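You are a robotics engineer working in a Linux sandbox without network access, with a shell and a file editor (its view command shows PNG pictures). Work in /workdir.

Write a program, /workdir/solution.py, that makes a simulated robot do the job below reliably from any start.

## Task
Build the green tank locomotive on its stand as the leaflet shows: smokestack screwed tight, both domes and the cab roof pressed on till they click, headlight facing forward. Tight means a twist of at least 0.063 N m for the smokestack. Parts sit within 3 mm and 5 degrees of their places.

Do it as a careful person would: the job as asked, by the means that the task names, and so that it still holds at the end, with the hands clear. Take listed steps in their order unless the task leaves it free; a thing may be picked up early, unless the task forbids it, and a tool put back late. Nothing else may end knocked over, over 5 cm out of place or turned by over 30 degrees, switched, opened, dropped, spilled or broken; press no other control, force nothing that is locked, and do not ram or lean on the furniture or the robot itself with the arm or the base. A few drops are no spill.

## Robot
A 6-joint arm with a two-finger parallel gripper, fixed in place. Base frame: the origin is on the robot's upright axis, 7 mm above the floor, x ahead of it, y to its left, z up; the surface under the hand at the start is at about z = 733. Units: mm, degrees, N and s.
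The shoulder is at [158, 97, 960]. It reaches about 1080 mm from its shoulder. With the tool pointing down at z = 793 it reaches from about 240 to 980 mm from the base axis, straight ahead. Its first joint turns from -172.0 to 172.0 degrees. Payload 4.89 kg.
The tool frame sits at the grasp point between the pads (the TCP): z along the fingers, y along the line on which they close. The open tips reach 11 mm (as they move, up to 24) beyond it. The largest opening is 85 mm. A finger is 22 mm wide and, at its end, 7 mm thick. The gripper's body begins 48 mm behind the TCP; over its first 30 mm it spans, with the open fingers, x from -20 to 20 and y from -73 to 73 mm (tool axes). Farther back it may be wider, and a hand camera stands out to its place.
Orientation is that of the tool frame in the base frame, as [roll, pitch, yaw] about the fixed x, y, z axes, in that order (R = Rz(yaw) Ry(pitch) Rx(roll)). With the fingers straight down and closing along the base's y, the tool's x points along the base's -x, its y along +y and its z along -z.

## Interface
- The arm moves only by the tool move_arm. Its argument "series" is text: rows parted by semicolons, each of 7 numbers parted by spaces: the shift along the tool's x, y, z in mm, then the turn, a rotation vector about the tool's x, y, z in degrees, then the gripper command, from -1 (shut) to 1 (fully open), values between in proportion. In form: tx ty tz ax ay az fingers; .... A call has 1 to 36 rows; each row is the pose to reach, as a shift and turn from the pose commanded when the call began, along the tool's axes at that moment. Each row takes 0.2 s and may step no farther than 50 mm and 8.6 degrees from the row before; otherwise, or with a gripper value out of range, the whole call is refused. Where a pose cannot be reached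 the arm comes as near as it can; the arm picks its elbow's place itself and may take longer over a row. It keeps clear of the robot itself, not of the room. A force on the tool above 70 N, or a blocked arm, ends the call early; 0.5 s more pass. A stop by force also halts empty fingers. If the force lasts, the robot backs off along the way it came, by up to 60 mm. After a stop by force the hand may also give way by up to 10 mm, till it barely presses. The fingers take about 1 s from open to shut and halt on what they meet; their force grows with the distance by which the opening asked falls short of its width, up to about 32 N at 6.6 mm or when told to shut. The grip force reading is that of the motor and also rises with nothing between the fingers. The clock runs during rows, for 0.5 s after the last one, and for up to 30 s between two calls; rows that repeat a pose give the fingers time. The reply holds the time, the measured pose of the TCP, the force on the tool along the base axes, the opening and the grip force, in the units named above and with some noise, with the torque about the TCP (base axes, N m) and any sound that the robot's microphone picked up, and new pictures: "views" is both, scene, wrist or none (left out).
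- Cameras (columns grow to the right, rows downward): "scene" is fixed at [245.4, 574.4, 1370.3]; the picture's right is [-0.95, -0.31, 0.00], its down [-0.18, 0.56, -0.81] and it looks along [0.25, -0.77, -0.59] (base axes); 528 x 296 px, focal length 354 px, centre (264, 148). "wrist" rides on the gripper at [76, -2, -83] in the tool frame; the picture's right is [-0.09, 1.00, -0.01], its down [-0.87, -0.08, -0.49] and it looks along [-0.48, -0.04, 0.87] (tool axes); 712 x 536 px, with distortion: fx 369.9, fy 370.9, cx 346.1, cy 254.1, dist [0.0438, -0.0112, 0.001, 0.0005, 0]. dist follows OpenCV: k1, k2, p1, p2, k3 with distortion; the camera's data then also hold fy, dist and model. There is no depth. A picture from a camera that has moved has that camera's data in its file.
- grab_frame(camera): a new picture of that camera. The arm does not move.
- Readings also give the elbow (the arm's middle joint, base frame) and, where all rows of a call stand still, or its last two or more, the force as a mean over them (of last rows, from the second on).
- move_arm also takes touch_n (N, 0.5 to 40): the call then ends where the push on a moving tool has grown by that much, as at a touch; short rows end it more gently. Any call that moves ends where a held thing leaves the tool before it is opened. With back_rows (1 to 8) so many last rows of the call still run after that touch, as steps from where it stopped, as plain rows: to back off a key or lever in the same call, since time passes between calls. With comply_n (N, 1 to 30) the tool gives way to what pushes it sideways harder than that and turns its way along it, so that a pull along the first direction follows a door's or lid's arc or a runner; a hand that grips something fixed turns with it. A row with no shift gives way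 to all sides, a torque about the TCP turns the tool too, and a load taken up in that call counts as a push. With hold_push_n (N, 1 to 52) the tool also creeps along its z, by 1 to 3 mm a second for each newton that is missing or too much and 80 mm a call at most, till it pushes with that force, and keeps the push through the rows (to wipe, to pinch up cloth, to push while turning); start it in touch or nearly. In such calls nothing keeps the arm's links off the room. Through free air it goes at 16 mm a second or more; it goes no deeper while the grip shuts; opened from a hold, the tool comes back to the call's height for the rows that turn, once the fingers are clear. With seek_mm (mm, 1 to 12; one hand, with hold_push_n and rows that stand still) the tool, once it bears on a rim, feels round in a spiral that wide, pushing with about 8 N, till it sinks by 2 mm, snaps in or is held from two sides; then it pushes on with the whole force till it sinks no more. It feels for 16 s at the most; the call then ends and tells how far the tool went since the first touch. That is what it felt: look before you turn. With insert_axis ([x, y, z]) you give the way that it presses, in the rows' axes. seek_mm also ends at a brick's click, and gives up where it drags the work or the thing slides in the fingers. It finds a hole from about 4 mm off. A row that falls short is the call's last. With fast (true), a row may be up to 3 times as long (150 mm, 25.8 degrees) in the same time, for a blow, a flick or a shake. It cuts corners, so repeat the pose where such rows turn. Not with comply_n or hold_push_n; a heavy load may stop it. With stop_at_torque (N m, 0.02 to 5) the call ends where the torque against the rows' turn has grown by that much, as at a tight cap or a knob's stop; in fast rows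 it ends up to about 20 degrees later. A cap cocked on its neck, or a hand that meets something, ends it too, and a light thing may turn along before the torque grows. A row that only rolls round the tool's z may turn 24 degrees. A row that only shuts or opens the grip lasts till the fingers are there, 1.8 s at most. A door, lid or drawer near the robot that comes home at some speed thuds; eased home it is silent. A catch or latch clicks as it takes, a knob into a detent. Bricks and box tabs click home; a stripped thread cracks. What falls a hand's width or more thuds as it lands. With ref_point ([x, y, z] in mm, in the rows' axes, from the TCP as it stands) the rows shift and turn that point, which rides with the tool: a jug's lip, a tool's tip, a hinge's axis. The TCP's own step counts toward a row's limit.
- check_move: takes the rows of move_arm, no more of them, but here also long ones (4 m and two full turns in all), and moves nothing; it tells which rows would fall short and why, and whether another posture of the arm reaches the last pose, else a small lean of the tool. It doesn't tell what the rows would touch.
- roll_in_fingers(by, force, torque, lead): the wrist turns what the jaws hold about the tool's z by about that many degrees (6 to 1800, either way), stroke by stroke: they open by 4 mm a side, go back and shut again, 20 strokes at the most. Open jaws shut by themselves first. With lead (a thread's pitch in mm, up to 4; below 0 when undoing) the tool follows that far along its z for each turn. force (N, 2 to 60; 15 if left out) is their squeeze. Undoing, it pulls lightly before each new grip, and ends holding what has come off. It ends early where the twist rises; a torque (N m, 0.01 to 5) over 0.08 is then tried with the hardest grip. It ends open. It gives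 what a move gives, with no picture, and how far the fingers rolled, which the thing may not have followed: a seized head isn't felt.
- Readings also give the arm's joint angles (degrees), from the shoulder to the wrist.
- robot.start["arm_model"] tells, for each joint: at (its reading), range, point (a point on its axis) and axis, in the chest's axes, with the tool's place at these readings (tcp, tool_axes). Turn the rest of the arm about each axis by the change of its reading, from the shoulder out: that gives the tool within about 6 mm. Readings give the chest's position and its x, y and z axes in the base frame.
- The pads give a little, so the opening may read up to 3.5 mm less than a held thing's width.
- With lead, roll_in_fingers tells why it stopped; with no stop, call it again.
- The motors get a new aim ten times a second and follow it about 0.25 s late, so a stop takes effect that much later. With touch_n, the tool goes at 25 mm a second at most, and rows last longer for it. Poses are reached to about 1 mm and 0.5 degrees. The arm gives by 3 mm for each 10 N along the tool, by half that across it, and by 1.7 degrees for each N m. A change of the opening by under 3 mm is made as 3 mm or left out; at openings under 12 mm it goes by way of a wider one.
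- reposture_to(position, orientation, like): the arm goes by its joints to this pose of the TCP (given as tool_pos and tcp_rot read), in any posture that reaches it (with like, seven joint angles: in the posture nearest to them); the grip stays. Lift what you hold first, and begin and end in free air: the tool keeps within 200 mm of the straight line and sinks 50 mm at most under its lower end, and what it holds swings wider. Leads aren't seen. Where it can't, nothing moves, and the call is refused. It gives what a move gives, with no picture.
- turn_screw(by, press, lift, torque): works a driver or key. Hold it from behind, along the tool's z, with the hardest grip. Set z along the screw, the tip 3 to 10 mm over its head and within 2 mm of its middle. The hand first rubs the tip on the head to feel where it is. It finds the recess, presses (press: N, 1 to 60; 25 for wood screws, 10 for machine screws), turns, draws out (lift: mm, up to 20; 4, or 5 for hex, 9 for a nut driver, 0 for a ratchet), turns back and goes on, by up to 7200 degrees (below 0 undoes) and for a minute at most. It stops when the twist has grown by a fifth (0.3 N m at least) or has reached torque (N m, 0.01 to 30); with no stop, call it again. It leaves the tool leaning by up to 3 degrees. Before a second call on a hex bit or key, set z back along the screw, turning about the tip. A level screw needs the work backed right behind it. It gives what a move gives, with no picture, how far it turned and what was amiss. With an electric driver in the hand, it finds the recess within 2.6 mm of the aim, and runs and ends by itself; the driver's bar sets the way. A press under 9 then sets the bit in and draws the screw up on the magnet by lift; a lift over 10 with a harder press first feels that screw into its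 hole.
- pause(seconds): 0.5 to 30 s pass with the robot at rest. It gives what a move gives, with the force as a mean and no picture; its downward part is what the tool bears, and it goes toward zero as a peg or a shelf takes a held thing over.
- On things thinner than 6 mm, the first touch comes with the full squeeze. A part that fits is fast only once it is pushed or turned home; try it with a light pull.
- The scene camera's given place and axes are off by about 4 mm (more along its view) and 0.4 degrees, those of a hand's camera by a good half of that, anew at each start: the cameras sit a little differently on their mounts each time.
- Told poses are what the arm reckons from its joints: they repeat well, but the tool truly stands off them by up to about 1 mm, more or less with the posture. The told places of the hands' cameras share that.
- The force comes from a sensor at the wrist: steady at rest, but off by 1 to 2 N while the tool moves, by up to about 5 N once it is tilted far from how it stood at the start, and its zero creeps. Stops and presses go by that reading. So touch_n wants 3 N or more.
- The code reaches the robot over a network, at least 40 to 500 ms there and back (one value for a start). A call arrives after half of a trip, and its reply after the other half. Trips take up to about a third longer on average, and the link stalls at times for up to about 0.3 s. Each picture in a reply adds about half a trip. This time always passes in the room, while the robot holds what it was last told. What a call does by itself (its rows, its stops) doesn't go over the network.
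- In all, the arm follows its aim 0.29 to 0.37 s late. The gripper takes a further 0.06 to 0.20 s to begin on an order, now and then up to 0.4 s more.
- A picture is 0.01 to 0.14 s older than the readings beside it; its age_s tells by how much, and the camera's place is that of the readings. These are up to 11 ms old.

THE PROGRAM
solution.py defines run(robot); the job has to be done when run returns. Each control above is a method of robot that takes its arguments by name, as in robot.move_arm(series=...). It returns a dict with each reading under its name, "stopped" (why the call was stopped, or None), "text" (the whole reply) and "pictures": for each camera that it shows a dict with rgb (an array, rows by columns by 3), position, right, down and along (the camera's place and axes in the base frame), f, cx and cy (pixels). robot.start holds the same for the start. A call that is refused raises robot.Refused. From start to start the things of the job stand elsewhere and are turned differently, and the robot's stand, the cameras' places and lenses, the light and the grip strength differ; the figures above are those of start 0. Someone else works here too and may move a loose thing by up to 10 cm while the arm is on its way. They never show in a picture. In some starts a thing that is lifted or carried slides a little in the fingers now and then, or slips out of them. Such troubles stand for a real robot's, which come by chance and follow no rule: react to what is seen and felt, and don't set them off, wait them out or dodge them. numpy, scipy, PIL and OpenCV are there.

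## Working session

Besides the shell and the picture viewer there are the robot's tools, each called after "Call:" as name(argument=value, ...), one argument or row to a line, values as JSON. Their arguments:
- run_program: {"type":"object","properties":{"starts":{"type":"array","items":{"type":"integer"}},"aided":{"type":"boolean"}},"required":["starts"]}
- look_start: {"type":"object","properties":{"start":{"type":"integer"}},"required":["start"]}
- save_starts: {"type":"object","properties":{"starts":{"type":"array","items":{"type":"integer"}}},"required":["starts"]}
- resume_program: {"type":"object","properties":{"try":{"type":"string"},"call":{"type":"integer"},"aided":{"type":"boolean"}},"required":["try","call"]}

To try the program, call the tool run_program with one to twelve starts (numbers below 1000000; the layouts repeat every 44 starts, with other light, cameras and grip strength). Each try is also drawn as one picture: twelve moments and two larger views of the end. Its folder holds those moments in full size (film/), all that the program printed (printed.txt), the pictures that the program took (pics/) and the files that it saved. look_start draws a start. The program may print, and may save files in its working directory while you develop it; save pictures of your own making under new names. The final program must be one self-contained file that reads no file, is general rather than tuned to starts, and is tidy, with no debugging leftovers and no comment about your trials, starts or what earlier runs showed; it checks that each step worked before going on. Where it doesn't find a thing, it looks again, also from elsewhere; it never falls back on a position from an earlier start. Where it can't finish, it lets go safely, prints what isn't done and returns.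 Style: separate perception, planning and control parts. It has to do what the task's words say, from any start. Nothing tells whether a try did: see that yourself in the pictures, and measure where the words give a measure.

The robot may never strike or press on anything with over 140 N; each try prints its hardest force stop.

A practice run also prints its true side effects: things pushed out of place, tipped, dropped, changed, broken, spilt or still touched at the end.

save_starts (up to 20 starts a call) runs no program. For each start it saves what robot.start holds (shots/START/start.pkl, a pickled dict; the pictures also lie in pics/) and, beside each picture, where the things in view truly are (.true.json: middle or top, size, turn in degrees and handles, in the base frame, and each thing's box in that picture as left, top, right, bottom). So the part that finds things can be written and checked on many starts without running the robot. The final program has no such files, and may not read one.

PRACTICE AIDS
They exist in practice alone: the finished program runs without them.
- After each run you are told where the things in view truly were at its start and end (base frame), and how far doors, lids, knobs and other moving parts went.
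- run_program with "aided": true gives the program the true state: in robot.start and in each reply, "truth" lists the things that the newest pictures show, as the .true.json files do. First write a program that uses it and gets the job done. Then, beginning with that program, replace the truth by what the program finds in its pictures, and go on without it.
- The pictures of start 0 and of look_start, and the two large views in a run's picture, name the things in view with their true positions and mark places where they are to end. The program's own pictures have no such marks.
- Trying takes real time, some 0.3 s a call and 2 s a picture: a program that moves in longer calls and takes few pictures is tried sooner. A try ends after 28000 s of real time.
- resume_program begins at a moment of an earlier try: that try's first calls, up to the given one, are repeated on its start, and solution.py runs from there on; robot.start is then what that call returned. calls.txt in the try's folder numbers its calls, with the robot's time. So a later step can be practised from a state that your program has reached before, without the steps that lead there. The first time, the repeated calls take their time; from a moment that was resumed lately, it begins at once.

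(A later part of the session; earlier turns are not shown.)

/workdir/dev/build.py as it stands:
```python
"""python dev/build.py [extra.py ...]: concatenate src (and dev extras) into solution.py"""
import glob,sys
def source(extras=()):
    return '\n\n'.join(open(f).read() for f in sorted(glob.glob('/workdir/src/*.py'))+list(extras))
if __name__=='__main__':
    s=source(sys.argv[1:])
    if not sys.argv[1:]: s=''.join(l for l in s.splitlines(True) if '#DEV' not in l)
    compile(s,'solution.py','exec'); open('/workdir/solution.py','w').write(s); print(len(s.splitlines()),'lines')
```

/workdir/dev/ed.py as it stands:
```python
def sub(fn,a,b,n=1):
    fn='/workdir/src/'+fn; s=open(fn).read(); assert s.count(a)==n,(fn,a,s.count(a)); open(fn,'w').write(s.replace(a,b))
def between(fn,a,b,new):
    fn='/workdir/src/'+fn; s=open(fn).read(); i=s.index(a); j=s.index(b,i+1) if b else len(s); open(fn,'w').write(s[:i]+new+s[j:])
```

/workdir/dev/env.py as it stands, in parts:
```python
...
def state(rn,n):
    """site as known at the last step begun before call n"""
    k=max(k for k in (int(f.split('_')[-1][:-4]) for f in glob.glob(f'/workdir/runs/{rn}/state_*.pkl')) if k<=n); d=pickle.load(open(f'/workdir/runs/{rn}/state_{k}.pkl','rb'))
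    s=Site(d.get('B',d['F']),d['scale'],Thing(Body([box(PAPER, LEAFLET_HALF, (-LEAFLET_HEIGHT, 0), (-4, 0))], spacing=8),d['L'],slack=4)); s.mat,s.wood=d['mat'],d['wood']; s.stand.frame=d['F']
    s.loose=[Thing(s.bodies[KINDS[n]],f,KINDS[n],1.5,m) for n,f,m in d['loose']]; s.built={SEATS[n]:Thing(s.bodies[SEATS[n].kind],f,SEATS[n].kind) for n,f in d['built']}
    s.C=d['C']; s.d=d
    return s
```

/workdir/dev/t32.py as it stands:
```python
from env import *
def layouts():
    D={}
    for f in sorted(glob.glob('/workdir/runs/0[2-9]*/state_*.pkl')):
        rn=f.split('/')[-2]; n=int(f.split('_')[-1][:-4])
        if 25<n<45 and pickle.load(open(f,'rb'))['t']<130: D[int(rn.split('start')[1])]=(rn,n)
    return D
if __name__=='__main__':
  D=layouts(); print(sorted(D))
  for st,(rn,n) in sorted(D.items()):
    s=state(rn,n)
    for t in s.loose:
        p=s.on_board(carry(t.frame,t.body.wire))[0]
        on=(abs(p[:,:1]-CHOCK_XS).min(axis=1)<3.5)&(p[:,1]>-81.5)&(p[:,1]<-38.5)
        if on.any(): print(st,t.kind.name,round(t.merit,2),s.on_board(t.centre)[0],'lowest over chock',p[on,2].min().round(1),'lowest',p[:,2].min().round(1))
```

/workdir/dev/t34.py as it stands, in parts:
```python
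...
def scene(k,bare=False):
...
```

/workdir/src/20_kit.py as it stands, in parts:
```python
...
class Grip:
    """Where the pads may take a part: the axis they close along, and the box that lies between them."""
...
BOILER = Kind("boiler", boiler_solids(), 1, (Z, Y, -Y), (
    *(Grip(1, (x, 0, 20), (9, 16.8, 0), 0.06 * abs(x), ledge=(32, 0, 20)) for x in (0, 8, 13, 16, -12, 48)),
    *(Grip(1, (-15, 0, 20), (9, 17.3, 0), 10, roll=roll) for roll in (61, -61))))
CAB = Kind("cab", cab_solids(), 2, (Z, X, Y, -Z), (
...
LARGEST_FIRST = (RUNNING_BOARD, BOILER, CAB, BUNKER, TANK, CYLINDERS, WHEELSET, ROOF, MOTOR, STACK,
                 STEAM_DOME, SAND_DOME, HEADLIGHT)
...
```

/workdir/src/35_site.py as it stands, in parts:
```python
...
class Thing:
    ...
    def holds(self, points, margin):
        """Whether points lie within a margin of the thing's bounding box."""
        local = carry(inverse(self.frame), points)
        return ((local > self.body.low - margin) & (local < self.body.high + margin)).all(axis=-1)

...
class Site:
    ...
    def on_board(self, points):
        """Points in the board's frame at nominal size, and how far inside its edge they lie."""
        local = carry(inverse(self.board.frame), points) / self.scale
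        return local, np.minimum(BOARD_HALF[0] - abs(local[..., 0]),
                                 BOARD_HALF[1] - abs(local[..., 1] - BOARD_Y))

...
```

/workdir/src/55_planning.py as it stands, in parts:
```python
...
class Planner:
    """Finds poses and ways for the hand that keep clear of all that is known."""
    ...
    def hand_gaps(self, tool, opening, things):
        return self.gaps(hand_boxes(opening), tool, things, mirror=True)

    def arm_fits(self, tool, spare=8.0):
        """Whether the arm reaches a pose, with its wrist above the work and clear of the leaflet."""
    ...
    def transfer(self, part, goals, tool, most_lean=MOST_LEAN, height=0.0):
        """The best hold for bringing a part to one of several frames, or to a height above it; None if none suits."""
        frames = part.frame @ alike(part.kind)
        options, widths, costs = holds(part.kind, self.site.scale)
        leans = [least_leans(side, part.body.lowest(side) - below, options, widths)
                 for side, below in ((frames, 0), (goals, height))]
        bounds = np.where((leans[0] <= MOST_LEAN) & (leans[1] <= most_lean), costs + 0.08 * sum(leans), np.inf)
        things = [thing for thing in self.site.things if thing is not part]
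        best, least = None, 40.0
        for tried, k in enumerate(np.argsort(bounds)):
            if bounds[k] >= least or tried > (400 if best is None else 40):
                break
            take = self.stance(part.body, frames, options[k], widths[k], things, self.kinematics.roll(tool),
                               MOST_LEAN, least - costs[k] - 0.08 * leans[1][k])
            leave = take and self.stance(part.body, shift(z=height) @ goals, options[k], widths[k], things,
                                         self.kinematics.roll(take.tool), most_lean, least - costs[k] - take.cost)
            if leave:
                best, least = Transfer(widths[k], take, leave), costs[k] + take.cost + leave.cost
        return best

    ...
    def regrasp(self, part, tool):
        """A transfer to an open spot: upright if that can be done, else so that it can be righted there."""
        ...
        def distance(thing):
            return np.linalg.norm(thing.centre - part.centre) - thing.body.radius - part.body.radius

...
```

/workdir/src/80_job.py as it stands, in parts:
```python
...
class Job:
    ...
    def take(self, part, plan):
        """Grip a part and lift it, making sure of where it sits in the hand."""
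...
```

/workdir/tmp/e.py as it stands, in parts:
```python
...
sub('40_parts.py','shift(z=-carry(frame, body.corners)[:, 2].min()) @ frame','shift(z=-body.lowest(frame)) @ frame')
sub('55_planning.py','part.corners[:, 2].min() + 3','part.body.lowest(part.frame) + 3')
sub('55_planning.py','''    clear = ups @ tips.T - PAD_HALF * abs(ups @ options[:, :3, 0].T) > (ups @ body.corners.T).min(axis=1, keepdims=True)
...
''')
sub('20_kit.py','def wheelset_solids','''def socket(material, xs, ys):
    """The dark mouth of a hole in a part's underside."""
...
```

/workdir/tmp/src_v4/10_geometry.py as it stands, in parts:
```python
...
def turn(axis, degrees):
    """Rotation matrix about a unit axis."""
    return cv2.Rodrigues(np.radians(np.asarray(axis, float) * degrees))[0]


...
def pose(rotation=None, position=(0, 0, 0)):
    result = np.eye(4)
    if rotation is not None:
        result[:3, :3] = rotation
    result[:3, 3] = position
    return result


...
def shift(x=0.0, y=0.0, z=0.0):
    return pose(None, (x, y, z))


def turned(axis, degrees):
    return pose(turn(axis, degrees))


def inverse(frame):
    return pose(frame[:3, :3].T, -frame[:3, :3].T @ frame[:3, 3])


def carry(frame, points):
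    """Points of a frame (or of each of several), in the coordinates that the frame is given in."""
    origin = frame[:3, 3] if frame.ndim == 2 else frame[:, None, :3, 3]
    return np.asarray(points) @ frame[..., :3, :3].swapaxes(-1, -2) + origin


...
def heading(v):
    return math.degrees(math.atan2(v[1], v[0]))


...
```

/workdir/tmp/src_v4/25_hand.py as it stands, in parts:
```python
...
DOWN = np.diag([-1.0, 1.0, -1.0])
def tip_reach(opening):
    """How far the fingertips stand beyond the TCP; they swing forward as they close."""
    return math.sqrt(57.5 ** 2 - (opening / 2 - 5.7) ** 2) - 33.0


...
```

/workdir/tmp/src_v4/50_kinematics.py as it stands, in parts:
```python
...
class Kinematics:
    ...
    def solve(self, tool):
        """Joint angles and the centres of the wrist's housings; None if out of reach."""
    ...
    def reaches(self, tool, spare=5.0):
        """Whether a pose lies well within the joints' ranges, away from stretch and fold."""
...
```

```bash
cd /workdir; cat dev/t34.py; cat dev/env.py; cat dev/record.py; cat dev/exp_few.py
```

```text
"""python t34.py count seed [redo]: planner on random placements"""
import env
from env import *
from t32 import layouts
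from multiprocessing import Pool
from collections import Counter
env.log=lambda *a:0
D=sorted(layouts().items()); LEFT=(BOILER,CAB,ROOF,HEADLIGHT,STACK,SAND_DOME,STEAM_DOME)
def scene(k,bare=False):
    g=np.random.default_rng(k); st,(rn,n)=D[g.integers(len(D))]; s=state(rn,n); s.loose=[]; seat=LEAFLET[k%16]; kind=seat.kind; b=s.bodies[kind]
    while True:
        xy=np.array([g.uniform(*((-440,170) if kind in LEFT else (-440,390) if kind in (BUNKER,CYLINDERS) else (-170,390))),g.uniform(-135,230),0])
        f=s.board.frame@shift(*xy*s.scale)@turned(Z,g.uniform(0,360))@resting(b,kind.rests[0]); w=carry(f,b.wire)
        l=s.on_board(w)[0]; q=w.copy(); q[:,2]=s.leaflet.frame[2,3]; q=carry(inverse(s.leaflet.frame@turned(X,LEAFLET_SLOPE)),q)
        if np.maximum(abs(l[:,0])-118,abs(l[:,1])-38).min()>11 and np.maximum(q[:,1],abs(q[:,0])-210).min()>11 and l[:,1].max()<260: break
    part=Thing(b,s.lay(b,f),kind,1.5,1); s.loose=[part]
    for o in () if bare else LEAFLET[:k%16]: s.put(o)
    p=Planner(s.d['start']); p.site=s; p.floor=s.table
    return st,s,p,seat,part,pose(turn(Z,s.d['bearing'])@DOWN,part.centre+150*Z)
def one(k):
    st,s,p,seat,part,tool=scene(k); t=time.process_time()
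    r='direct' if p.transfer(part,s.place(seat)@alike(seat.kind),tool,PLACING_LEAN) else 'regrasp' if p.regrasp(part,tool) else 'rough' if p.rough_hold(part,tool) else 'NONE'
    if r in('NONE','rough'):
        s.built={}; r+=' early' if p.regrasp(part,tool) else ' never'
    for sw in (65,-65):
        if next(p.viewpoints(part.centre,160+0.6*part.body.radius,s.d['bearing']+sw,26,part.body.radius),None) is None: r+=' NOVIEW'
    if ' ' in r: print(k,st,seat.name,r,s.on_board(part.centre)[0].round(),round(heading(part.frame[:3,0]@s.board.frame[:3,:3])),part.frame[2,:3],round(time.process_time()-t),flush=True)
    return seat.kind.name,r
if __name__=='__main__':
    K=list(map(int,sys.argv[1].split(','))) if ',' in sys.argv[1] else range(int(sys.argv[1]),int(sys.argv[2]))
    with Pool(2) as P: print(sorted(Counter(P.map(one,K,4)).items()))
import os; os.environ['OMP_NUM_THREADS']=os.environ['OPENBLAS_NUM_THREADS']='1'
import glob,pickle,json,time,sys
for _f in sorted(glob.glob('/workdir/src/*.py')): exec(compile(open(_f).read(),_f,'exec'))
cv2.setNumThreads(1); np.set_printoptions(precision=2,suppress=True,linewidth=170)
NAMES={'red driving wheelset':WHEELSET,'can motor':MOTOR,'cylinder block':CYLINDERS,'running board':RUNNING_BOARD,'side tank':TANK,'green boiler':BOILER,'green cab':CAB,'coal bunker':BUNKER,'red headlight':HEADLIGHT,'cab roof':ROOF,'smokestack':STACK,'green sand dome':SAND_DOME,'brass steam dome':STEAM_DOME}
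def draw(view,pairs,zoom=None,n=300,others=()):
    im=(255*(view.rgb[:,:,::-1]/255)**0.75).astype(np.uint8); A=np.array([[1.,0,0],[0,1,0]])
    if zoom is not None:
        p=view.pixels(carry(zoom[1],zoom[0].corners)); c=(p.min(0)+p.max(0))/2; z=n/((p.max(0)-p.min(0)).max()*1.25+16)
        A=np.array([[z,0,n/2-c[0]*z],[0,z,n/2-c[1]*z]]); im=cv2.warpAffine(im,A,(n,n),flags=cv2.INTER_CUBIC)
    im=np.ascontiguousarray(im)
    for b,f in pairs:
        o=Outline(view,b,f,3,[q for q in others if q[1] is not f])
        if len(o.points):
            for p,w in zip(o.pixels@A[:,:2].T+A[:,2],o.residuals(f,1)[3]): cv2.circle(im,tuple((p*8).astype(int)),5,(255,255,0) if w>0.25 else (0,0,255),-1,cv2.LINE_AA,3)
    return im
def sheet(L,cols,name='a'):
    L=list(L)+[L[0]*0]*(-len(L)%cols); cv2.imwrite(f'/workdir/tmp/{name}.jpg',np.vstack([np.hstack(L[i:i+cols]) for i in range(0,len(L),cols)]))
def load(rn,pics=True):
    """replies of a run by call number"""
    files={c:iter(sorted(glob.glob(f'/workdir/runs/{rn}/pics/*_{c}.png'),key=lambda p:int(p.split('/')[-1].split('_')[0]))) for c in('scene','wrist')}
    R={}; f=open(f'/workdir/runs/{rn}/rec.pkl','rb')
    while True:
        try: n,name,kw,r=pickle.load(f)
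        except Exception: break
        r['call']=name; r['kw']=kw; r['n']=n; r['run']=rn; R[n]=r
        for c,p in (r.get('pictures') or {}).items(): p['file']=next(files[c],None)
    return R
def full(r):
    return dict(r,pictures={c:dict(p,rgb=cv2.imread(p['file'])[:,:,::-1].copy()) for c,p in (r.get('pictures') or {}).items()})
def survey_of(st):
    rn=f'009_start{st}'; R=load(rn); tags=pickle.load(open(f'/workdir/runs/{rn}/tags.pkl','rb'))
    F,s,C,LF=pickle.load(open('/workdir/tmp/sites.pkl','rb'))[rn]
    site=Site(F,s,Thing(Body([box(PAPER, LEAFLET_HALF, (-LEAFLET_HEIGHT, 0), (-4, 0))], spacing=8),LF,slack=4))
    V=[View(full(R[n]),correction=C) for n in tags]
    T={}
    for n in list(tags)[:8]:
        for o in R[n]['truth']:
            if o['name'] in NAMES: T[o['name'],tuple(o['centre'])]=o
    return site,V[:8],V[8:],list(T.values())
STARTS=(12,2,6,1,16,0,19,22,4,5)
def site_of(rn):
    """re-run the site part of a run's start"""
    R=load(rn); fn=f'/workdir/tmp/site_{rn}.pkl'; P=[n for n in R if n and R[n].get('pictures')][:14]
    if not os.path.exists(fn):
        V=[View(full(R[n])) for n in P]; B=find_board([View(full(R[0]),c) for c in('scene','wrist')]); B,s=fit_board(B,V[:8]); F=find_stand(B,s,V[:8]); L=find_leaflet(B,s,V[:8])
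        F,s,C,_=calibrate(F,s,V[8:]+V[:8]); pickle.dump((F,s,C,L.frame),open(fn,'wb'))
    F,s,C,LF=pickle.load(open(fn,'rb'))
    site=Site(F,s,Thing(Body([box(PAPER, LEAFLET_HALF, (-LEAFLET_HEIGHT, 0), (-4, 0))], spacing=8),LF,slack=4))
    return site,R,(lambda n:View(full(R[n]),correction=C)),P
log=print
def shot(*a,**k): pass
KINDS={k.name:k for k in LARGEST_FIRST}; SEATS={s.name:s for s in LEAFLET}
def state(rn,n):
    """site as known at the last step begun before call n"""
    k=max(k for k in (int(f.split('_')[-1][:-4]) for f in glob.glob(f'/workdir/runs/{rn}/state_*.pkl')) if k<=n); d=pickle.load(open(f'/workdir/runs/{rn}/state_{k}.pkl','rb'))
    s=Site(d.get('B',d['F']),d['scale'],Thing(Body([box(PAPER, LEAFLET_HALF, (-LEAFLET_HEIGHT, 0), (-4, 0))], spacing=8),d['L'],slack=4)); s.mat,s.wood=d['mat'],d['wood']; s.stand.frame=d['F']
    s.loose=[Thing(s.bodies[KINDS[n]],f,KINDS[n],1.5,m) for n,f,m in d['loose']]; s.built={SEATS[n]:Thing(s.bodies[SEATS[n].kind],f,SEATS[n].kind) for n,f in d['built']}
    s.C=d['C']; s.d=d
    return s
import pickle as _pk, time as _tm, traceback as _tb
_LOG=open('log.txt','w'); _REC=open('rec.pkl','wb'); _T0=_tm.time(); np.set_printoptions(precision=2,suppress=True,linewidth=200)
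def log(*a): print(*a,file=_LOG,flush=True)
class Recorder:
    def __init__(s,robot):
        s.robot=robot; s.Refused=robot.Refused; s.n=0; s.start=robot.start; s.save('start',{},robot.start)
    def save(s,name,kw,r):
        q=dict(r)
        if q.get('pictures'): q['pictures']={c:{k:v for k,v in p.items() if k!='rgb'} for c,p in q['pictures'].items()}
        _pk.dump((s.n,name,kw,q),_REC); _REC.flush()
    def __getattr__(s,name):
        def call(**kw):
            s.n+=1
            try: r=getattr(s.robot,name)(**kw)
            except s.Refused as e:
                s.save(name,kw,{'refused':str(e)}); log(s.n,'REFUSED',name,e); raise
            s.save(name,kw,r); return r
        return call
_SHOTS=[]
def log(*a): print(*[round(float(v),2) if isinstance(v,(float,np.floating)) else np.array(v) if isinstance(v,tuple) else v for v in a],file=_LOG,flush=True)
def shot(view,body,frame,tag,others=(),n=200):
    im=(255*(view.rgb[:,:,::-1]/255)**0.75).astype(np.uint8)
    p=view.pixels(carry(frame,body.corners)); p=np.clip(p,0,view.size); c=(p.min(0)+p.max(0))/2; z=n/((p.max(0)-p.min(0)).max()*1.2+40)
    A=np.array([[z,0,n/2-c[0]*z],[0,z,n/2-c[1]*z]]); im=np.ascontiguousarray(cv2.warpAffine(im,A,(n,n),flags=cv2.INTER_AREA))
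    o=Outline(view,body,frame,3,others)
    if len(o.points):
        for p,w in list(zip(o.pixels@A[:,:2].T+A[:,2],o.residuals(frame,1)[3]))[::2]: cv2.circle(im,tuple((p*8).astype(int)),4,(255,255,0) if w>0.25 else (0,0,255),-1,cv2.LINE_AA,3)
    cv2.putText(im,f'{_ROBOT.n} {tag}',(2,12),0,0.45,(255,0,255),1); _SHOTS.append(im)
def _sheets():
    for k in range(0,len(_SHOTS),48):
        L=_SHOTS[k:k+48]; L=L+[L[0]*0]*(-len(L)%8); cv2.imwrite(f'sheet{k//48}.jpg',np.vstack([np.hstack(L[i:i+8]) for i in range(0,len(L),8)]))
_run=run
def run(robot):
    global _ROBOT
    _ROBOT=Recorder(robot)
    try: _run(_ROBOT)
    except Exception: log(_tb.format_exc()); print(_tb.format_exc()[-600:])
    finally: import resource; _m=resource.getrusage(0); _sheets(); log('END',_ROBOT.n,_tm.time()-_T0,'MB',_m.ru_maxrss//1000,'cpu',_m.ru_utime)
import glob as _gl
_K={k.name:k for k in LARGEST_FIRST}; _S={s.name:s for s in LEAFLET}
_build,_explore,_init=Job.build,Job.explore,Job.__init__
def _b(self,seat):
    s=self.site
    _pk.dump(dict(t=self.arm.reading['time_s'],C=self.correction,bearing=self.bearing,F=s.stand.frame,B=s.board.frame,fast=[k.name for k in self.fastened],scale=s.scale,L=s.leaflet.frame,opening=self.arm.opening,start=self.first,
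        loose=[(t.kind.name,t.frame,t.merit) for t in s.loose],built=[(k.name,t.frame) for k,t in s.built.items()],mat=s.mat,wood=s.wood,pos=self.arm.reading['tool_pos']),open(f'state_{self.robot.n}.pkl','wb'))
    return _build(self,seat)
def _i(self,robot):
    self.state=None; self.first={k:v for k,v in robot.start.items() if k!='pictures'}
    if robot.start['time_s']>0:
        for f in sorted(_gl.glob('/workdir/runs/*/state_*.pkl'))[::-1]:
            d=_pk.load(open(f,'rb'))
            if abs(d['t']-robot.start['time_s'])<3 and np.allclose(d['pos'],robot.start['tool_pos'],atol=1.5): self.state=d; break
        real=robot.start; robot.start=self.first=self.state['start']; _init(self,robot); self.arm.reading=robot.start=real; self.arm.aim=self.arm.tool
    else:
        self.first['pictures']={c:{k:v for k,v in p.items() if k!='rgb'} for c,p in robot.start['pictures'].items()}; _init(self,robot)
def _e(self):
    d=self.state
    if d is None: return _explore(self)
    s=Site(d.get('B',d['F']),d['scale'],Thing(Body([box(PAPER, LEAFLET_HALF, (-LEAFLET_HEIGHT, 0), (-4, 0))], spacing=8),d['L'],slack=4)); s.mat,s.wood=d['mat'],d['wood']; s.stand.frame=d['F']; self.fastened={_S[n] for n in d.get('fast',[n for n,f in d['built'] if _S[n].fastening])}
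    s.loose=[Thing(s.bodies[_K[n]],f,_K[n],1.5,m) for n,f,m in d['loose']]; s.built={_S[n]:Thing(s.bodies[_S[n].kind],f,_S[n].kind) for n,f in d['built']}
    self.planner.site=self.site=s; self.planner.floor=s.table; self.correction=d['C']; self.bearing=d['bearing']; self.arm.opening=d['opening']
Job.build,Job.explore,Job.__init__=_b,_e,_i
ATTEMPTS=4
```

```bash
cd /workdir; cat tmp/t34.txt | tail -3; cd dev; cat > t35.py <<'E'
import env
from env import *
env.log=lambda *a:0
s=state('042_start37',191); p=Planner(s.d['start']); p.site=s; p.floor=s.table
print([k.name for k in s.built])
for t in s.loose: print(t.kind.name, s.on_board(t.centre)[0], round(heading(t.frame[:3,0]@s.board.frame[:3,:3])))
part=[t for t in s.loose if t.kind is BOILER][0]
tool=pose(turn(Z,s.d['bearing'])@DOWN,part.centre+150*Z)
print('leaflet', s.on_board(s.leaflet.corners)[0])
print('origin', s.on_board(p.kinematics.origin)[0])
seat=SEATS['boiler']
full=dict(s.built)
for n in (8,6,5,0):
    s.built=dict(list(full.items())[:n])
    r=p.regrasp(part,tool)
    print(n, None if r is None else (r.take.cost, r.take.opening,(inverse(r.take.part)@r.take.tool)[:3,2:].T.ravel()))
E
python t35.py; ls ../runs/042_start37/film | head -20
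```

```text
2735 43 headlight rough never [-232.  215.   -1.] -55 [-0.  0.  1.] 9
3087 39 headlight rough never [-135. -115.   -1.] -153 [ 0. -0.  1.] 18
[(('boiler', 'NONE never'), 2), (('boiler', 'direct'), 192), (('boiler', 'regrasp'), 6), (('cab', 'direct'), 192), (('cab', 'regrasp'), 8), (('cab roof', 'direct'), 196), (('cab roof', 'regrasp'), 4), (('coal bunker', 'direct'), 192), (('coal bunker', 'regrasp'), 8), (('cylinder block', 'direct'), 198), (('cylinder block', 'regrasp'), 2), (('headlight', 'direct'), 178), (('headlight', 'regrasp'), 18), (('headlight', 'rough never'), 4), (('motor', 'direct'), 197), (('motor', 'regrasp'), 3), (('running board', 'direct'), 200), (('sand dome', 'direct'), 196), (('sand dome', 'regrasp'), 4), (('side tank', 'direct'), 396), (('side tank', 'regrasp'), 4), (('smokestack', 'direct'), 4), (('smokestack', 'regrasp'), 196), (('steam dome', 'direct'), 192), (('steam dome', 'regrasp'), 8), (('wheelset', 'direct'), 598), (('wheelset', 'regrasp'), 2)]
['rear wheelset', 'middle wheelset', 'front wheelset', 'cylinder block', 'motor', 'running board', 'left side tank', 'right side tank']
boiler [-32.44 -75.44  22.51] 0
cab roof [-166.21  190.26    8.01] 77
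cab [-319.56  -79.43   22.29] 136
coal bunker [-427.57   -5.03    2.24] 26
steam dome [-198.9   126.92    9.55] -5
smokestack [ -5.26 213.09   3.46] 86
sand dome [-264.18  184.29    7.47] 1
headlight [-167.25 -128.03   -1.19] -116
leaflet [[-173.84 -298.21  266.47]
 [-173.62 -294.46  268.43]
 [-165.3  -152.56  -12.57]
 [-165.09 -148.81  -10.61]
 [ 270.73 -323.48  266.87]
 [ 270.94 -319.73  268.83]
 [ 279.26 -177.84  -12.17]
 [ 279.47 -174.08  -10.2 ]]
origin [-106.37  693.92  215.62]
8 None
6 None
5 (np.float64(0.70019583804462), np.float64(47.692311390798835), array([-0.  ,  0.  , -1.  , -0.  ,  0.  , 38.96]))
0 (np.float64(0.671355734750134), np.float64(47.692311390798835), array([-0.  ,  0.  , -1.  , -0.  ,  0.  , 38.96]))
00_0s.png
01_23s.png
02_67s.png
03_94s.png
04_127s.png
05_162s.png
06_204s.png
07_258s.png
08_330s.png
09_412s.png
10_524s.png
11_664s.png
```

```bash
cd /workdir/dev; python - <<'E'
from ed import *
sub('20_kit.py',"""    *(Grip(1, (-15, 0, 20), (9, 17.3, 0), 10, roll=roll) for roll in (61, -61))))""",
"""    *(Grip(1, (0, 0, 20), (9, 16.8, 0), 6, roll=roll) for roll in (12, -12, 24, -24)),
    *(Grip(1, (-15, 0, 20), (9, 17.3, 0), 10, roll=roll) for roll in (61, -61))))""")
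E
python t35.py | tail -4; python t34.py 136,632; cat > t36.py <<'E'
from t34 import *
for k in (136,632):
    st,s,p,seat,part,tool=scene(k)
    print(k,'origin',s.on_board(p.kinematics.origin)[0])
    options,widths,costs=holds(part.kind,s.scale)
    for o in np.argsort(costs)[:4]:
        t=part.frame@options[o]; sol=p.kinematics.solve(t)
        print(p.arm_fits(t),p.kinematics.reaches(t,8),None if sol is None else (sol[0],s.on_board(sol[1])[0].ravel()))
E
python t36.py
```

```text
8 None
6 None
5 (np.float64(0.70019583804462), np.float64(47.692311390798835), array([-0.  ,  0.  , -1.  , -0.  ,  0.  , 38.96]))
0 (np.float64(0.671355734750134), np.float64(47.692311390798835), array([-0.  ,  0.  , -1.  , -0.  ,  0.  , 38.96]))
136 43 boiler NONE never [-397.  -92.   20.] 133 [-0.02 -0.27  0.96] 2
632 14 boiler NONE never [-412.  122.   20.] -115 [-0.11  0.    0.99] 2
[(('boiler', 'NONE never'), 2)]
136 origin [-69.83 716.57 216.08]
False True (array([-88.12,  65.94,   0.  ,  44.1 ,  97.7 ,  57.62,  96.74]), array([-534.88,  -35.65,  234.61, -469.79,   40.2 ,  256.41, -568.35,  124.8 ,  256.41]))
False True (array([-89.57,  65.29,   0.  ,  47.76, 100.49,  51.96,  95.46]), array([-547.12,  -16.36,  219.19, -480.18,   57.75,  241.36, -576.58,  144.81,  241.36]))
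False True (array([-84.19,  69.6 ,   0.  ,  32.27,  88.93,  71.61,  99.98]), array([-497.73,  -86.57,  262.96, -438.12,   -6.63,  285.78, -542.25,   71.01,  285.78]))
False True (array([-88.12,  65.94,   0.  ,  44.1 ,  97.7 ,  57.62, -83.26]), array([-534.88,  -35.65,  234.61, -469.79,   40.2 ,  256.41, -568.35,  124.8 ,  256.41]))
632 origin [ 27.6  683.49 230.43]
False False (array([-103.33,   60.93,    0.  ,   50.69,   77.08,  101.44,  -16.15]), array([-480.57,  -22.85,  235.01, -419.42,   38.13,  294.59, -513.6 ,  132.43,  294.75]))
False False None
False False None
False False (array([-121.46,   73.98,    0.  ,  106.84,  263.04,   52.42,   -4.72]), array([-298.87,  360.98,   45.68, -286.2 ,  367.56,  -58.26, -346.38,  486.48,  -58.06]))
```

```bash
cd /workdir/dev; cat >> t35.py <<'E'
s.built=full
options,widths,costs=holds(part.kind,s.scale)
things=[t for t in s.things if t is not part]
names=['floor']+[t.kind.name if t.kind else '?' for t in things]
for roll in (0,6,9,12,18,24,-6,-9,-12,-18,-24):
  for x in (0,):
    tool=part.frame@shift(x,0,20*s.scale)@turned(X,roll)@pose(DOWN)@shift(z=3.5-tip_reach(35))
    for flip in (0,):
        t=tool@turned(Z,flip); g=p.hand_gaps(t,35+8,things); sol=p.kinematics.solve(t)
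        print(roll,x,flip,p.arm_fits(t),p.arm_fits(shift(z=50)@t),p.arm_fits(t@shift(z=-45)),names[g.argmin()],g.min().round(1),s.leaflet.body.distance(carry(inverse(s.leaflet.frame), sol[1])).min().round(), sol[0])
E
python t35.py | tail -12
```

```text
0 (np.float64(0.671355734750134), np.float64(47.692311390798835), array([-0.  ,  0.  , -1.  , -0.  ,  0.  , 38.96]))
0 0 0 True True True side tank -9.7 200.0 [-39.94  44.39   0.    80.67 124.75  89.89 -95.08]
6 0 0 True True True side tank -5.2 175.0 [-39.75  47.     0.    74.1  114.82  90.4  -94.87]
9 0 0 True True True side tank -3.5 162.0 [-39.66  48.53   0.    70.59 109.84  90.64 -94.76]
12 0 0 True True True side tank -1.1 149.0 [-39.58  50.22   0.    66.9  104.86  90.87 -94.64]
18 0 0 True True True side tank 3.3 123.0 [-39.42  54.08   0.    58.94  94.76  91.3  -94.37]
24 0 0 True True True ? 3.5 95.0 [-39.28  58.67   0.    49.94  84.37  91.69 -94.08]
-6 0 0 True True True side tank -15.5 224.0 [-40.14  42.4    0.    86.66 134.73  89.34 -95.24]
-9 0 0 True True True side tank -16.6 235.0 [-40.24  41.64   0.    89.45 139.75  89.05 -95.3 ]
-12 0 0 True True True side tank -18.3 246.0 [-40.35  41.05   0.    92.11 144.8   88.75 -95.35]
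-18 0 0 True True True side tank -17.7 266.0 [-40.58  40.38   0.    97.   154.98  88.13 -95.41]
-24 0 0 True True True side tank -18.4 285.0 [-40.82  40.41   0.   101.3  165.29  87.49 -95.4 ]
```

```bash
cd /workdir/dev; python - <<'E'
from ed import *
sub('55_planning.py',"""            if bounds[k] >= least or tried > (400 if best is None else 40):""","""            if bounds[k] >= least or best and tried > 40:""")
sub('20_kit.py',"for roll in (12, -12, 24, -24))","for roll in (12, -12, 22, -22))")
E
cat > t37.py <<'E'
from env import *
for k in LARGEST_FIRST: print(k.name,len(holds(k,1.0)[0]))
E
python t37.py; time python t35.py | tail -15 | head -4; time python t34.py 136,632,1471,1967,2735,3087
```

```text
running board 15484
boiler 19008
cab 4704
coal bunker 8024
side tank 11276
cylinder block 5316
wheelset 1152
cab roof 4184
motor 3934
smokestack 1730
steam dome 698
sand dome 616
headlight 8232
8 (np.float64(3.1917541631694726), np.float64(47.692311390798835), array([ 0.  ,  0.37, -0.93, -0.  , -7.53, 37.5 ]))
6 (np.float64(1.9855531462475404), np.float64(47.692311390798835), array([ 0.  ,  0.21, -0.98, -0.  , -4.18, 38.52]))
5 (np.float64(0.70019583804462), np.float64(47.692311390798835), array([-0.  ,  0.  , -1.  , -0.  ,  0.  , 38.96]))
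0 (np.float64(0.671355734750134), np.float64(47.692311390798835), array([-0.  ,  0.  , -1.  , -0.  ,  0.  , 38.96]))
2735 43 headlight rough never [-232.  215.   -1.] -55 [-0.  0.  1.] 10
1471 26 headlight rough never [-362. -117.   -1.] 47 [ 0. -0.  1.] 7
1967 26 headlight rough never [-411.  -83.   -1.] -141 [-0.  0.  1.] 6
[(('boiler', 'regrasp'), 2), (('headlight', 'regrasp'), 1), (('headlight', 'rough never'), 3)]
real	0m11.663s
user	0m11.539s
sys	0m0.124s

real	0m17.201s
user	0m31.724s
sys	0m0.191s
```

```bash
cd /workdir; python dev/build.py dev/record.py dev/exp_few.py; wc -l solution.py
```

```text
2610 lines
2610 solution.py
```

Call:
run_program(
  starts=[37,42,36,35],
)

```text
start 37: the program ran to its end; ended at 1281 s after 472 calls; force stops 0; side effects: none; picture: runs/043_start37/film.png
truly, at the start (base frame, mm): red driving wheelset middle [726.0, -90.0, 771.0], turned 91.0 degrees; red driving wheelset middle [867.0, -64.0, 771.0], turned -154.0 degrees; red driving wheelset middle [770.0, 73.0, 771.0], turned -68.0 degrees; can motor middle [694.0, -25.0, 774.0], turned -105.0 degrees; cylinder block middle [535.0, -107.0, 763.0], turned 172.0 degrees; running board middle [555.0, -247.0, 768.0], turned 45.0 degrees; side tank middle [813.0, -60.0, 771.0], turned -112.0 degrees; side tank middle [611.0, -81.0, 771.0], turned 151.0 degrees; green boiler middle [695.0, -357.0, 780.0], turned -125.0 degrees; green cab middle [544.0, -582.0, 780.0], turned -168.0 degrees; coal bunker middle [428.0, -625.0, 762.0], turned -99.0 degrees; red headlight middle [663.0, -488.0, 756.0], turned -60.0 degrees; cab roof middle [418.0, -317.0, 765.0], turned 132.0 degrees; smokestack middle [487.0, -181.0, 761.0], turned 147.0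 degrees; green sand dome middle [370.0, -397.0, 765.0], turned -21.0 degrees; brass steam dome middle [449.0, -377.0, 767.0], turned 34.0 degrees
truly, at the end (base frame, mm): red driving wheelset middle [676.0, -261.0, 788.0], turned 55.0 degrees; red driving wheelset middle [657.0, -288.0, 788.0], turned -125.0 degrees; red driving wheelset middle [637.0, -317.0, 788.0], turned -125.0 degrees; cylinder block middle [694.0, -237.0, 793.0], turned -125.0 degrees; running board middle [655.0, -291.0, 802.0], turned -125.0 degrees; side tank middle [636.0, -280.0, 820.0], turned -127.0 degrees; side tank middle [672.0, -305.0, 820.0], turned -124.0 degrees; green boiler middle [669.0, -271.0, 829.0], turned -126.0 degrees; green cab middle [624.0, -336.0, 829.0], turned -125.0 degrees; coal bunker middle [608.0, -358.0, 819.0], turned -125.0 degrees; red headlight middle [701.0, -227.0, 849.0], turned -126.0 degrees; cab roof middle [624.0, -336.0, 853.0], turned -125.0 degrees; smokestack middle [690.0, -242.0, 854.0], turned -173.0 degrees; green sand dome middle [670.0, -270.0, 850.0], turned -4.0 degrees; brass steam dome middle [650.0, -297.0, 852.0], turned 15.0 degrees; locomotive frame stand middle [655.0, -291.0, 786.0], turned -125.0 degrees
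The locomotive is built.

start 42: the program ran to its end; ended at 769 s after 339 calls; force stops 0; side effects: none; picture: runs/043_start42/film.png
truly, at the start (base frame, mm): red driving wheelset middle [551.0, -137.0, 771.0], turned 175.0 degrees; red driving wheelset middle [731.0, -156.0, 771.0], turned -26.0 degrees; red driving wheelset middle [586.0, -169.0, 771.0], turned 139.0 degrees; can motor middle [268.0, -281.0, 765.0], turned 166.0 degrees; cylinder block middle [183.0, -486.0, 767.0], turned -51.0 degrees; running board middle [385.0, -295.0, 768.0], turned -108.0 degrees; side tank middle [489.0, -159.0, 770.0], turned -52.0 degrees; side tank middle [754.0, -299.0, 754.0], turned -138.0 degrees; green boiler middle [361.0, -556.0, 779.0], turned -180.0 degrees; green cab middle [121.0, -523.0, 779.0], turned 179.0 degrees; coal bunker middle [634.0, -80.0, 770.0], turned 162.0 degrees; cab roof middle [200.0, -658.0, 762.0], turned 150.0 degrees; locomotive frame stand middle [468.0, -379.0, 785.0], turned -140.0 degrees; tank locomotive kit board middle [438.0, -344.0, 756.0], turned -140.0 degrees; tank locomotive leaflet middle [604.0, -602.0, 882.0], turned -138.0 degrees
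truly, at the end (base frame, mm): red driving wheelset middle [445.0, -399.0, 787.0], turned -140.0 degrees; red driving wheelset middle [496.0, -356.0, 787.0], turned -140.0 degrees; red driving wheelset middle [470.0, -378.0, 787.0], turned 40.0 degrees; can motor middle [458.0, -388.0, 807.0], turned -140.0 degrees; cylinder block middle [519.0, -337.0, 792.0], turned 41.0 degrees; running board middle [467.0, -380.0, 801.0], turned -140.0 degrees; side tank middle [452.0, -364.0, 818.0], turned 40.0 degrees; side tank middle [569.0, -171.0, 763.0], turned -151.0 degrees; green boiler middle [361.0, -556.0, 779.0], turned -180.0 degrees; green cab middle [121.0, -523.0, 779.0], turned 179.0 degrees; coal bunker middle [634.0, -80.0, 770.0], turned 162.0 degrees; red headlight middle [307.0, -434.0, 764.0], turned -79.0 degrees; cab roof middle [200.0, -658.0, 762.0], turned 150.0 degrees; smokestack middle [293.0, -624.0, 764.0], turned 154.0 degrees; brass steam dome middle [235.0, -604.0, 766.0], turned 37.0 degrees; locomotive frame stand middle [467.0, -380.0, 785.0], turned -140.0 degrees
Not done: the right side tank could not be put on: it was not found; still to be put on: right side tank, boiler, cab, coal bunker, smokestack, sand dome, steam dome, cab roof, headlight.

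start 36: the program ran to its end; ended at 1301 s after 430 calls; force stops 0; side effects: none; picture: runs/043_start36/film.png
truly, at the start (base frame, mm): red driving wheelset middle [340.0, -431.0, 755.0], turned -13.0 degrees; red driving wheelset middle [555.0, -488.0, 755.0], turned -4.0 degrees; red driving wheelset middle [743.0, -342.0, 751.0], turned -130.0 degrees; can motor middle [722.0, -208.0, 758.0], turned -173.0 degrees; cylinder block middle [607.0, -253.0, 751.0], turned 33.0 degrees; running board middle [486.0, -227.0, 752.0], turned 39.0 degrees; side tank middle [635.0, -139.0, 754.0], turned -109.0 degrees; side tank middle [362.0, -306.0, 754.0], turned 158.0 degrees; green boiler middle [326.0, -642.0, 763.0], turned -107.0 degrees; green cab middle [96.0, -522.0, 761.0], turned 83.0 degrees; coal bunker middle [193.0, -521.0, 754.0], turned -15.0 degrees; red headlight middle [177.0, -679.0, 748.0], turned 17.0 degrees; cab roof middle [254.0, -471.0, 749.0], turned 157.0 degrees; smokestack middle [613.0, -493.0, 740.0], turned -158.0 degrees; green sand dome middle [273.0, -626.0, 749.0], turned -156.0 degrees; brass steam dome middle [134.0, -582.0, 751.0], turned 91.0 degrees
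truly, at the end (base frame, mm): red driving wheelset middle [446.0, -472.0, 771.0], turned 43.0 degrees; red driving wheelset middle [471.0, -449.0, 771.0], turned 44.0 degrees; red driving wheelset middle [495.0, -425.0, 771.0], turned -136.0 degrees; cylinder block middle [517.0, -405.0, 776.0], turned 43.0 degrees; running board middle [468.0, -451.0, 786.0], turned -136.0 degrees; side tank middle [452.0, -436.0, 803.0], turned -138.0 degrees; side tank middle [479.0, -472.0, 807.0], turned -134.0 degrees; green boiler middle [485.0, -434.0, 812.0], turned -137.0 degrees; green cab middle [429.0, -488.0, 812.0], turned 43.0 degrees; coal bunker middle [410.0, -508.0, 803.0], turned 43.0 degrees; cab roof middle [254.0, -471.0, 749.0], turned 157.0 degrees; smokestack middle [512.0, -410.0, 837.0], turned -115.0 degrees; green sand dome middle [273.0, -626.0, 749.0], turned -156.0 degrees; brass steam dome middle [134.0, -582.0, 751.0], turned 91.0 degrees; locomotive frame stand middle [468.0, -451.0, 769.0], turned -136.0 degrees; tank locomotive kit board middle [436.0, -417.0, 740.0], turned -136.0 degrees
Not done: the right side tank could not be put on: it does not sit in the fingers as planned; still to be put on: right side tank, sand dome, steam dome, cab roof, headlight.

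start 35: the program ran to its end; ended at 1196 s after 437 calls; force stops 0; side effects: none; picture: runs/043_start35/film.png
truly, at the start (base frame, mm): red driving wheelset middle [440.0, -196.0, 763.0], turned -49.0 degrees; red driving wheelset middle [728.0, -197.0, 763.0], turned -72.0 degrees; red driving wheelset middle [539.0, -9.0, 763.0], turned -178.0 degrees; can motor middle [611.0, 35.0, 766.0], turned -173.0 degrees; cylinder block middle [644.0, -75.0, 759.0], turned -147.0 degrees; running board middle [478.0, -241.0, 760.0], turned 53.0 degrees; side tank middle [647.0, 21.0, 762.0], turned -90.0 degrees; side tank middle [827.0, -27.0, 762.0], turned 170.0 degrees; green boiler middle [512.0, -518.0, 772.0], turned 58.0 degrees; green cab middle [459.0, -605.0, 772.0], turned 73.0 degrees; coal bunker middle [442.0, -427.0, 762.0], turned -128.0 degrees; red headlight middle [476.0, -484.0, 756.0], turned 71.0 degrees; cab roof middle [272.0, -494.0, 756.0], turned -24.0 degrees; smokestack middle [342.0, -352.0, 756.0], turned -61.0 degrees; green sand dome middle [389.0, -330.0, 756.0], turned 63.0 degrees; locomotive frame stand middle [576.0, -314.0, 778.0], turned -122.0 degrees
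truly, at the end (base frame, mm): red driving wheelset middle [560.0, -340.0, 781.0], turned -122.0 degrees; red driving wheelset middle [597.0, -280.0, 781.0], turned -122.0 degrees; red driving wheelset middle [579.0, -310.0, 781.0], turned -122.0 degrees; cylinder block middle [615.0, -253.0, 786.0], turned -122.0 degrees; running board middle [577.0, -313.0, 796.0], turned -122.0 degrees; side tank middle [596.0, -327.0, 814.0], turned -121.0 degrees; side tank middle [556.0, -302.0, 814.0], turned -123.0 degrees; green boiler middle [590.0, -292.0, 823.0], turned -123.0 degrees; green cab middle [547.0, -361.0, 823.0], turned 58.0 degrees; coal bunker middle [531.0, -387.0, 814.0], turned -122.0 degrees; red headlight middle [621.0, -243.0, 845.0], turned -122.0 degrees; cab roof middle [547.0, -361.0, 849.0], turned 58.0 degrees; smokestack middle [611.0, -259.0, 850.0], turned 61.0 degrees; green sand dome middle [592.0, -289.0, 846.0], turned 80.0 degrees; brass steam dome middle [572.0, -320.0, 848.0], turned -20.0 degrees; locomotive frame stand middle [577.0, -313.0, 778.0], turned -122.0 degrees
The locomotive is built.
```

```bash
cd /workdir; grep -n -A60 'right side tank 0' runs/043_start42/log.txt | cut -c1-260 | head -70; echo ------; grep -A70 'smokestack 0' runs/043_start36/log.txt | cut -c1-220
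```

```text
89:right side tank 0 call 185 460.6
90-  former 0.71 0.69 [ 25.03 179.99]
91- located 0.71 [ 289.77 -134.21   -3.18] [-0.  1.  0.]
92- regrasp 52.14 1.04 0.7 68.14 68.14 [-0.   -1.    0.   -0.   17.61 16.76]
93-  grip 52.14 52.2 31.6 [ 0.4  0.  -0.3] [-0.34  0.68  0.28]
94-  hand [-0.09 -0.45 -0.19  0.08  0.19  0.03] [-0.07 -0.45 -0.21  0.1   0.21  0.05] [0.81 0.81 0.81] 
95-SETBACK the arm fell short of its aim (stopped in row 18: the held thing left the tool; the commanded pose is now the measured one)
96-right side tank 1 call 197 491.3
97-  model [0.12 0.   0.05] 0.68 6848.8
98-  seated left side tank 0.19 0.13 0.74 1109.58
99-  hunted [('boiler', 0.66), ('cab', 0.56), ('cab roof', 0.63), ('coal bunker', 0.81), ('steam dome', 0.84), ('smokestack', 0.72), ('sand dome', 0.91), ('headlight', 0.68), ('coal bunker', 0.49)]
100-SETBACK it was not found
101-right side tank 2 call 246 568.8
102-  model [-0.09 -0.14  0.02] 0.68 6870.87
103-  seated left side tank 0.49 0.15 0.74 1107.64
104-SETBACK it was not found
105-right side tank 3 call 291 658.8
106-  model [-0.02  0.19 -0.  ] 0.7 6849.79
107-  seated left side tank 0.1 0.29 0.77 1111.89
108-SETBACK it was not found
109-END 339 656.06 MB 394 cpu 129.64
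------
smokestack 0 call 293 857.5
  former 0.6 0.61 [0.2  6.47]
 located 0.6 [  80.76 -138.44   -1.94] [1.   0.   0.03]
 regrasp 15.07 4.11 0.09 31.07 31.07 [  1.     0.     0.   -20.97   0.    11.54]
  grip 15.07 14.8 24.3 [ 0.5 -0.9  1.4] [0.02 0.22 0.02]
  hand [ 0.02 -0.32 -0.09 -0.   -1.09 -0.52] [ 0.06 -0.35 -0.16 -0.   -1.49 -0.55] [0.49 0.49 0.49] 
  hand [ 0.06  0.22  0.02  0.01 -0.09 -0.05] [ 0.08  0.28 -0.    0.05 -0.32 -0.28] [0.69 0.69 0.69] 
  set down -0.34
  former 0.77 0.79 [ 0.43 23.23]
 located 0.78 [240.26 121.28   7.84] [1.   0.   0.03]
 regrasp 15.07 5.4 2.5 31.07 31.07 [  0.5   -0.    -0.87 -16.8    0.    30.65]
  grip 15.07 14.8 24.0 [ 2.2 -0.7  2.5] [ 0.05 -0.15  0.06]
  hand [-0.08  0.01 -0.07 -0.19 -0.48  0.24] [-0.05  0.01 -0.13 -0.25 -0.64  0.24] [0.74 0.74 0.75] 
  hand [-0.17 -0.19 -0.16 -0.03 -0.15  0.01] [-0.17 -0.22 -0.28 -0.06 -0.76  0.04] [0.79 0.8  0.8 ] 
  set down 0.03
  former 0.78 0.77 [0.09 3.3 ]
 located 0.78 [119.89 120.33  11.9 ] [ 0. -0.  1.]
 plan 15.07 0.02 0.13 31.07 31.07 [-0.    0.   -1.    0.   -0.   31.33]
  grip 15.07 14.8 25.8 [ 0.1 -0.7  1.5] [-0.21 -0.02 -0.25]
  hand [-0.03  0.07 -0.03 -0.39  0.06 -0.08] [-0.01  0.09 -0.05 -0.5   0.05 -0.09] [0.81 0.81 0.81] 
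  hand [ 0.09  0.38  0.08  0.05 -0.02  0.01] [ 0.07  0.53  0.19 -0.31  0.17  0.02] [0.7  0.72 0.72] 
  host [ 0.16 -0.08  0.05  0.06  0.07 -0.25] [  0.51 585.89]
  lowered [-0.07 -0.16  0.15] [ 1.1 -0.2  1.1] 
  model [0.35 0.05 0.16] 0.61 11319.78
  seated left side tank 0.72 0.26 0.8 932.03
  seated right side tank 0.88 2.27 0.32 660.97
  seated right side tank 0.98 1.38 0.36 1137.27
  REASSESS 0.36 0.38 [(0.74, array([4.8, 8.2])), (0.59, array([4.8, 8.3]))]
  seated coal bunker 0.83 2.41 0.82 350.02
  seated smokestack 0.23 0.33 0.73 608.56
  rolled None 480.0 [ 0.33 -0.77 -0.86] 
  twisted 15.1 19.7 [ 0.25 22.5 ] None [0.07, 0.19, 0.04] [ 1.2 -0.1  3.9]
  rolled None 480.0 [-0.27 -0.47 -1.36] 
  twisted 15.1 20.8 [ 0.32 22.1 ] None [0.04, 0.2, -0.02] [0.9 0.6 6.7]
  rolled the twist at the wrist rose to the torque asked for 78.0 [-0.57  0.13 -0.26] 
  twisted 14.8 21.5 [ 0.55 13.8 ] stopped in row 25: the torque grew by the amount asked; the commanded pose is now the measured one [0.09, 0.11, -0.01] [ 0.9 -0.4  2.5]
  model [ 0.05  0.2  -0.28] 0.59 10655.54
  seated left side tank 0.64 2.13 0.74 945.97
  seated coal bunker 0.66 2.49 0.83 347.38
  seated smokestack 0.48 0.59 0.69 603.95
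right side tank 0 call 384 1183.9
 undo coal bunker
  grip 48.98 49.3 25.0 [ 0.2 -0.7  2.2] [ 0.25 -0.58 -0.54]
  hand [ 0.32 -0.46  0.29  0.58 -0.44 -1.  ] [ 0.16 -0.49  1.11 -0.1  -1.02 -0.2 ] [0.23 0.31 0.37] SUNK
SETBACK it does not sit in the fingers as planned
right side tank 1 call 389 1196.5
  model [-0.06 -0.07  0.19] 0.61 10642.88
  seated left side tank 0.5 1.19 0.75 981.08
  seated coal bunker 0.93 1.54 0.77 339.78
 undo coal bunker
  grip 48.98 48.7 25.1 [1.1 0.4 4.1] [-0.05  0.03  0.55]
  hand [ 0.41 -0.36 -0.05  0.3   0.86 -0.28] [ 0.31 -0.4   1.66 -0.13  0.53  0.17] [0.19 0.3  0.4 ] SUNK
SETBACK it does not sit in the fingers as planned
right side tank 2 call 401 1227.3
  model [ 0.02 -0.07  0.05] 0.6 10646.59
  seated left side tank 0.44 1.28 0.76 958.06
  seated coal bunker 0.68 2.49 0.82 340.05
 undo coal bunker
  grip 48.98 48.7 24.9 [ 0.8 -0.3  1.6] [ 0.03 -0.43  0.66]
  hand [ 0.16 -0.34 -0.13  0.34  0.86  0.07] [ 0.13 -0.38  1.6  -0.03  0.67  0.47] [0.19 0.29 0.39] SUNK
SETBACK it does not sit in the fingers as planned
right side tank 3 call 413 1258.5
  model [-0.02  0.05 -0.04] 0.6 10655.14
  seated left side tank 0.42 1.25 0.75 951.3
  seated coal bunker 0.91 1.28 0.76 346.56
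 undo coal bunker
  grip 48.98 48.7 24.6 [ 1.  -0.7  1.5] [-0.26 -0.46  0.33]
  hand [ 0.37 -0.5  -0.05  0.16  1.08  0.07] [ 0.33 -0.55  1.93 -0.11  1.04  0.38] [0.18 0.28 0.38] SUNK
SETBACK it does not sit in the fingers as planned
END 430 1206.51 MB 328 cpu 72.82
```

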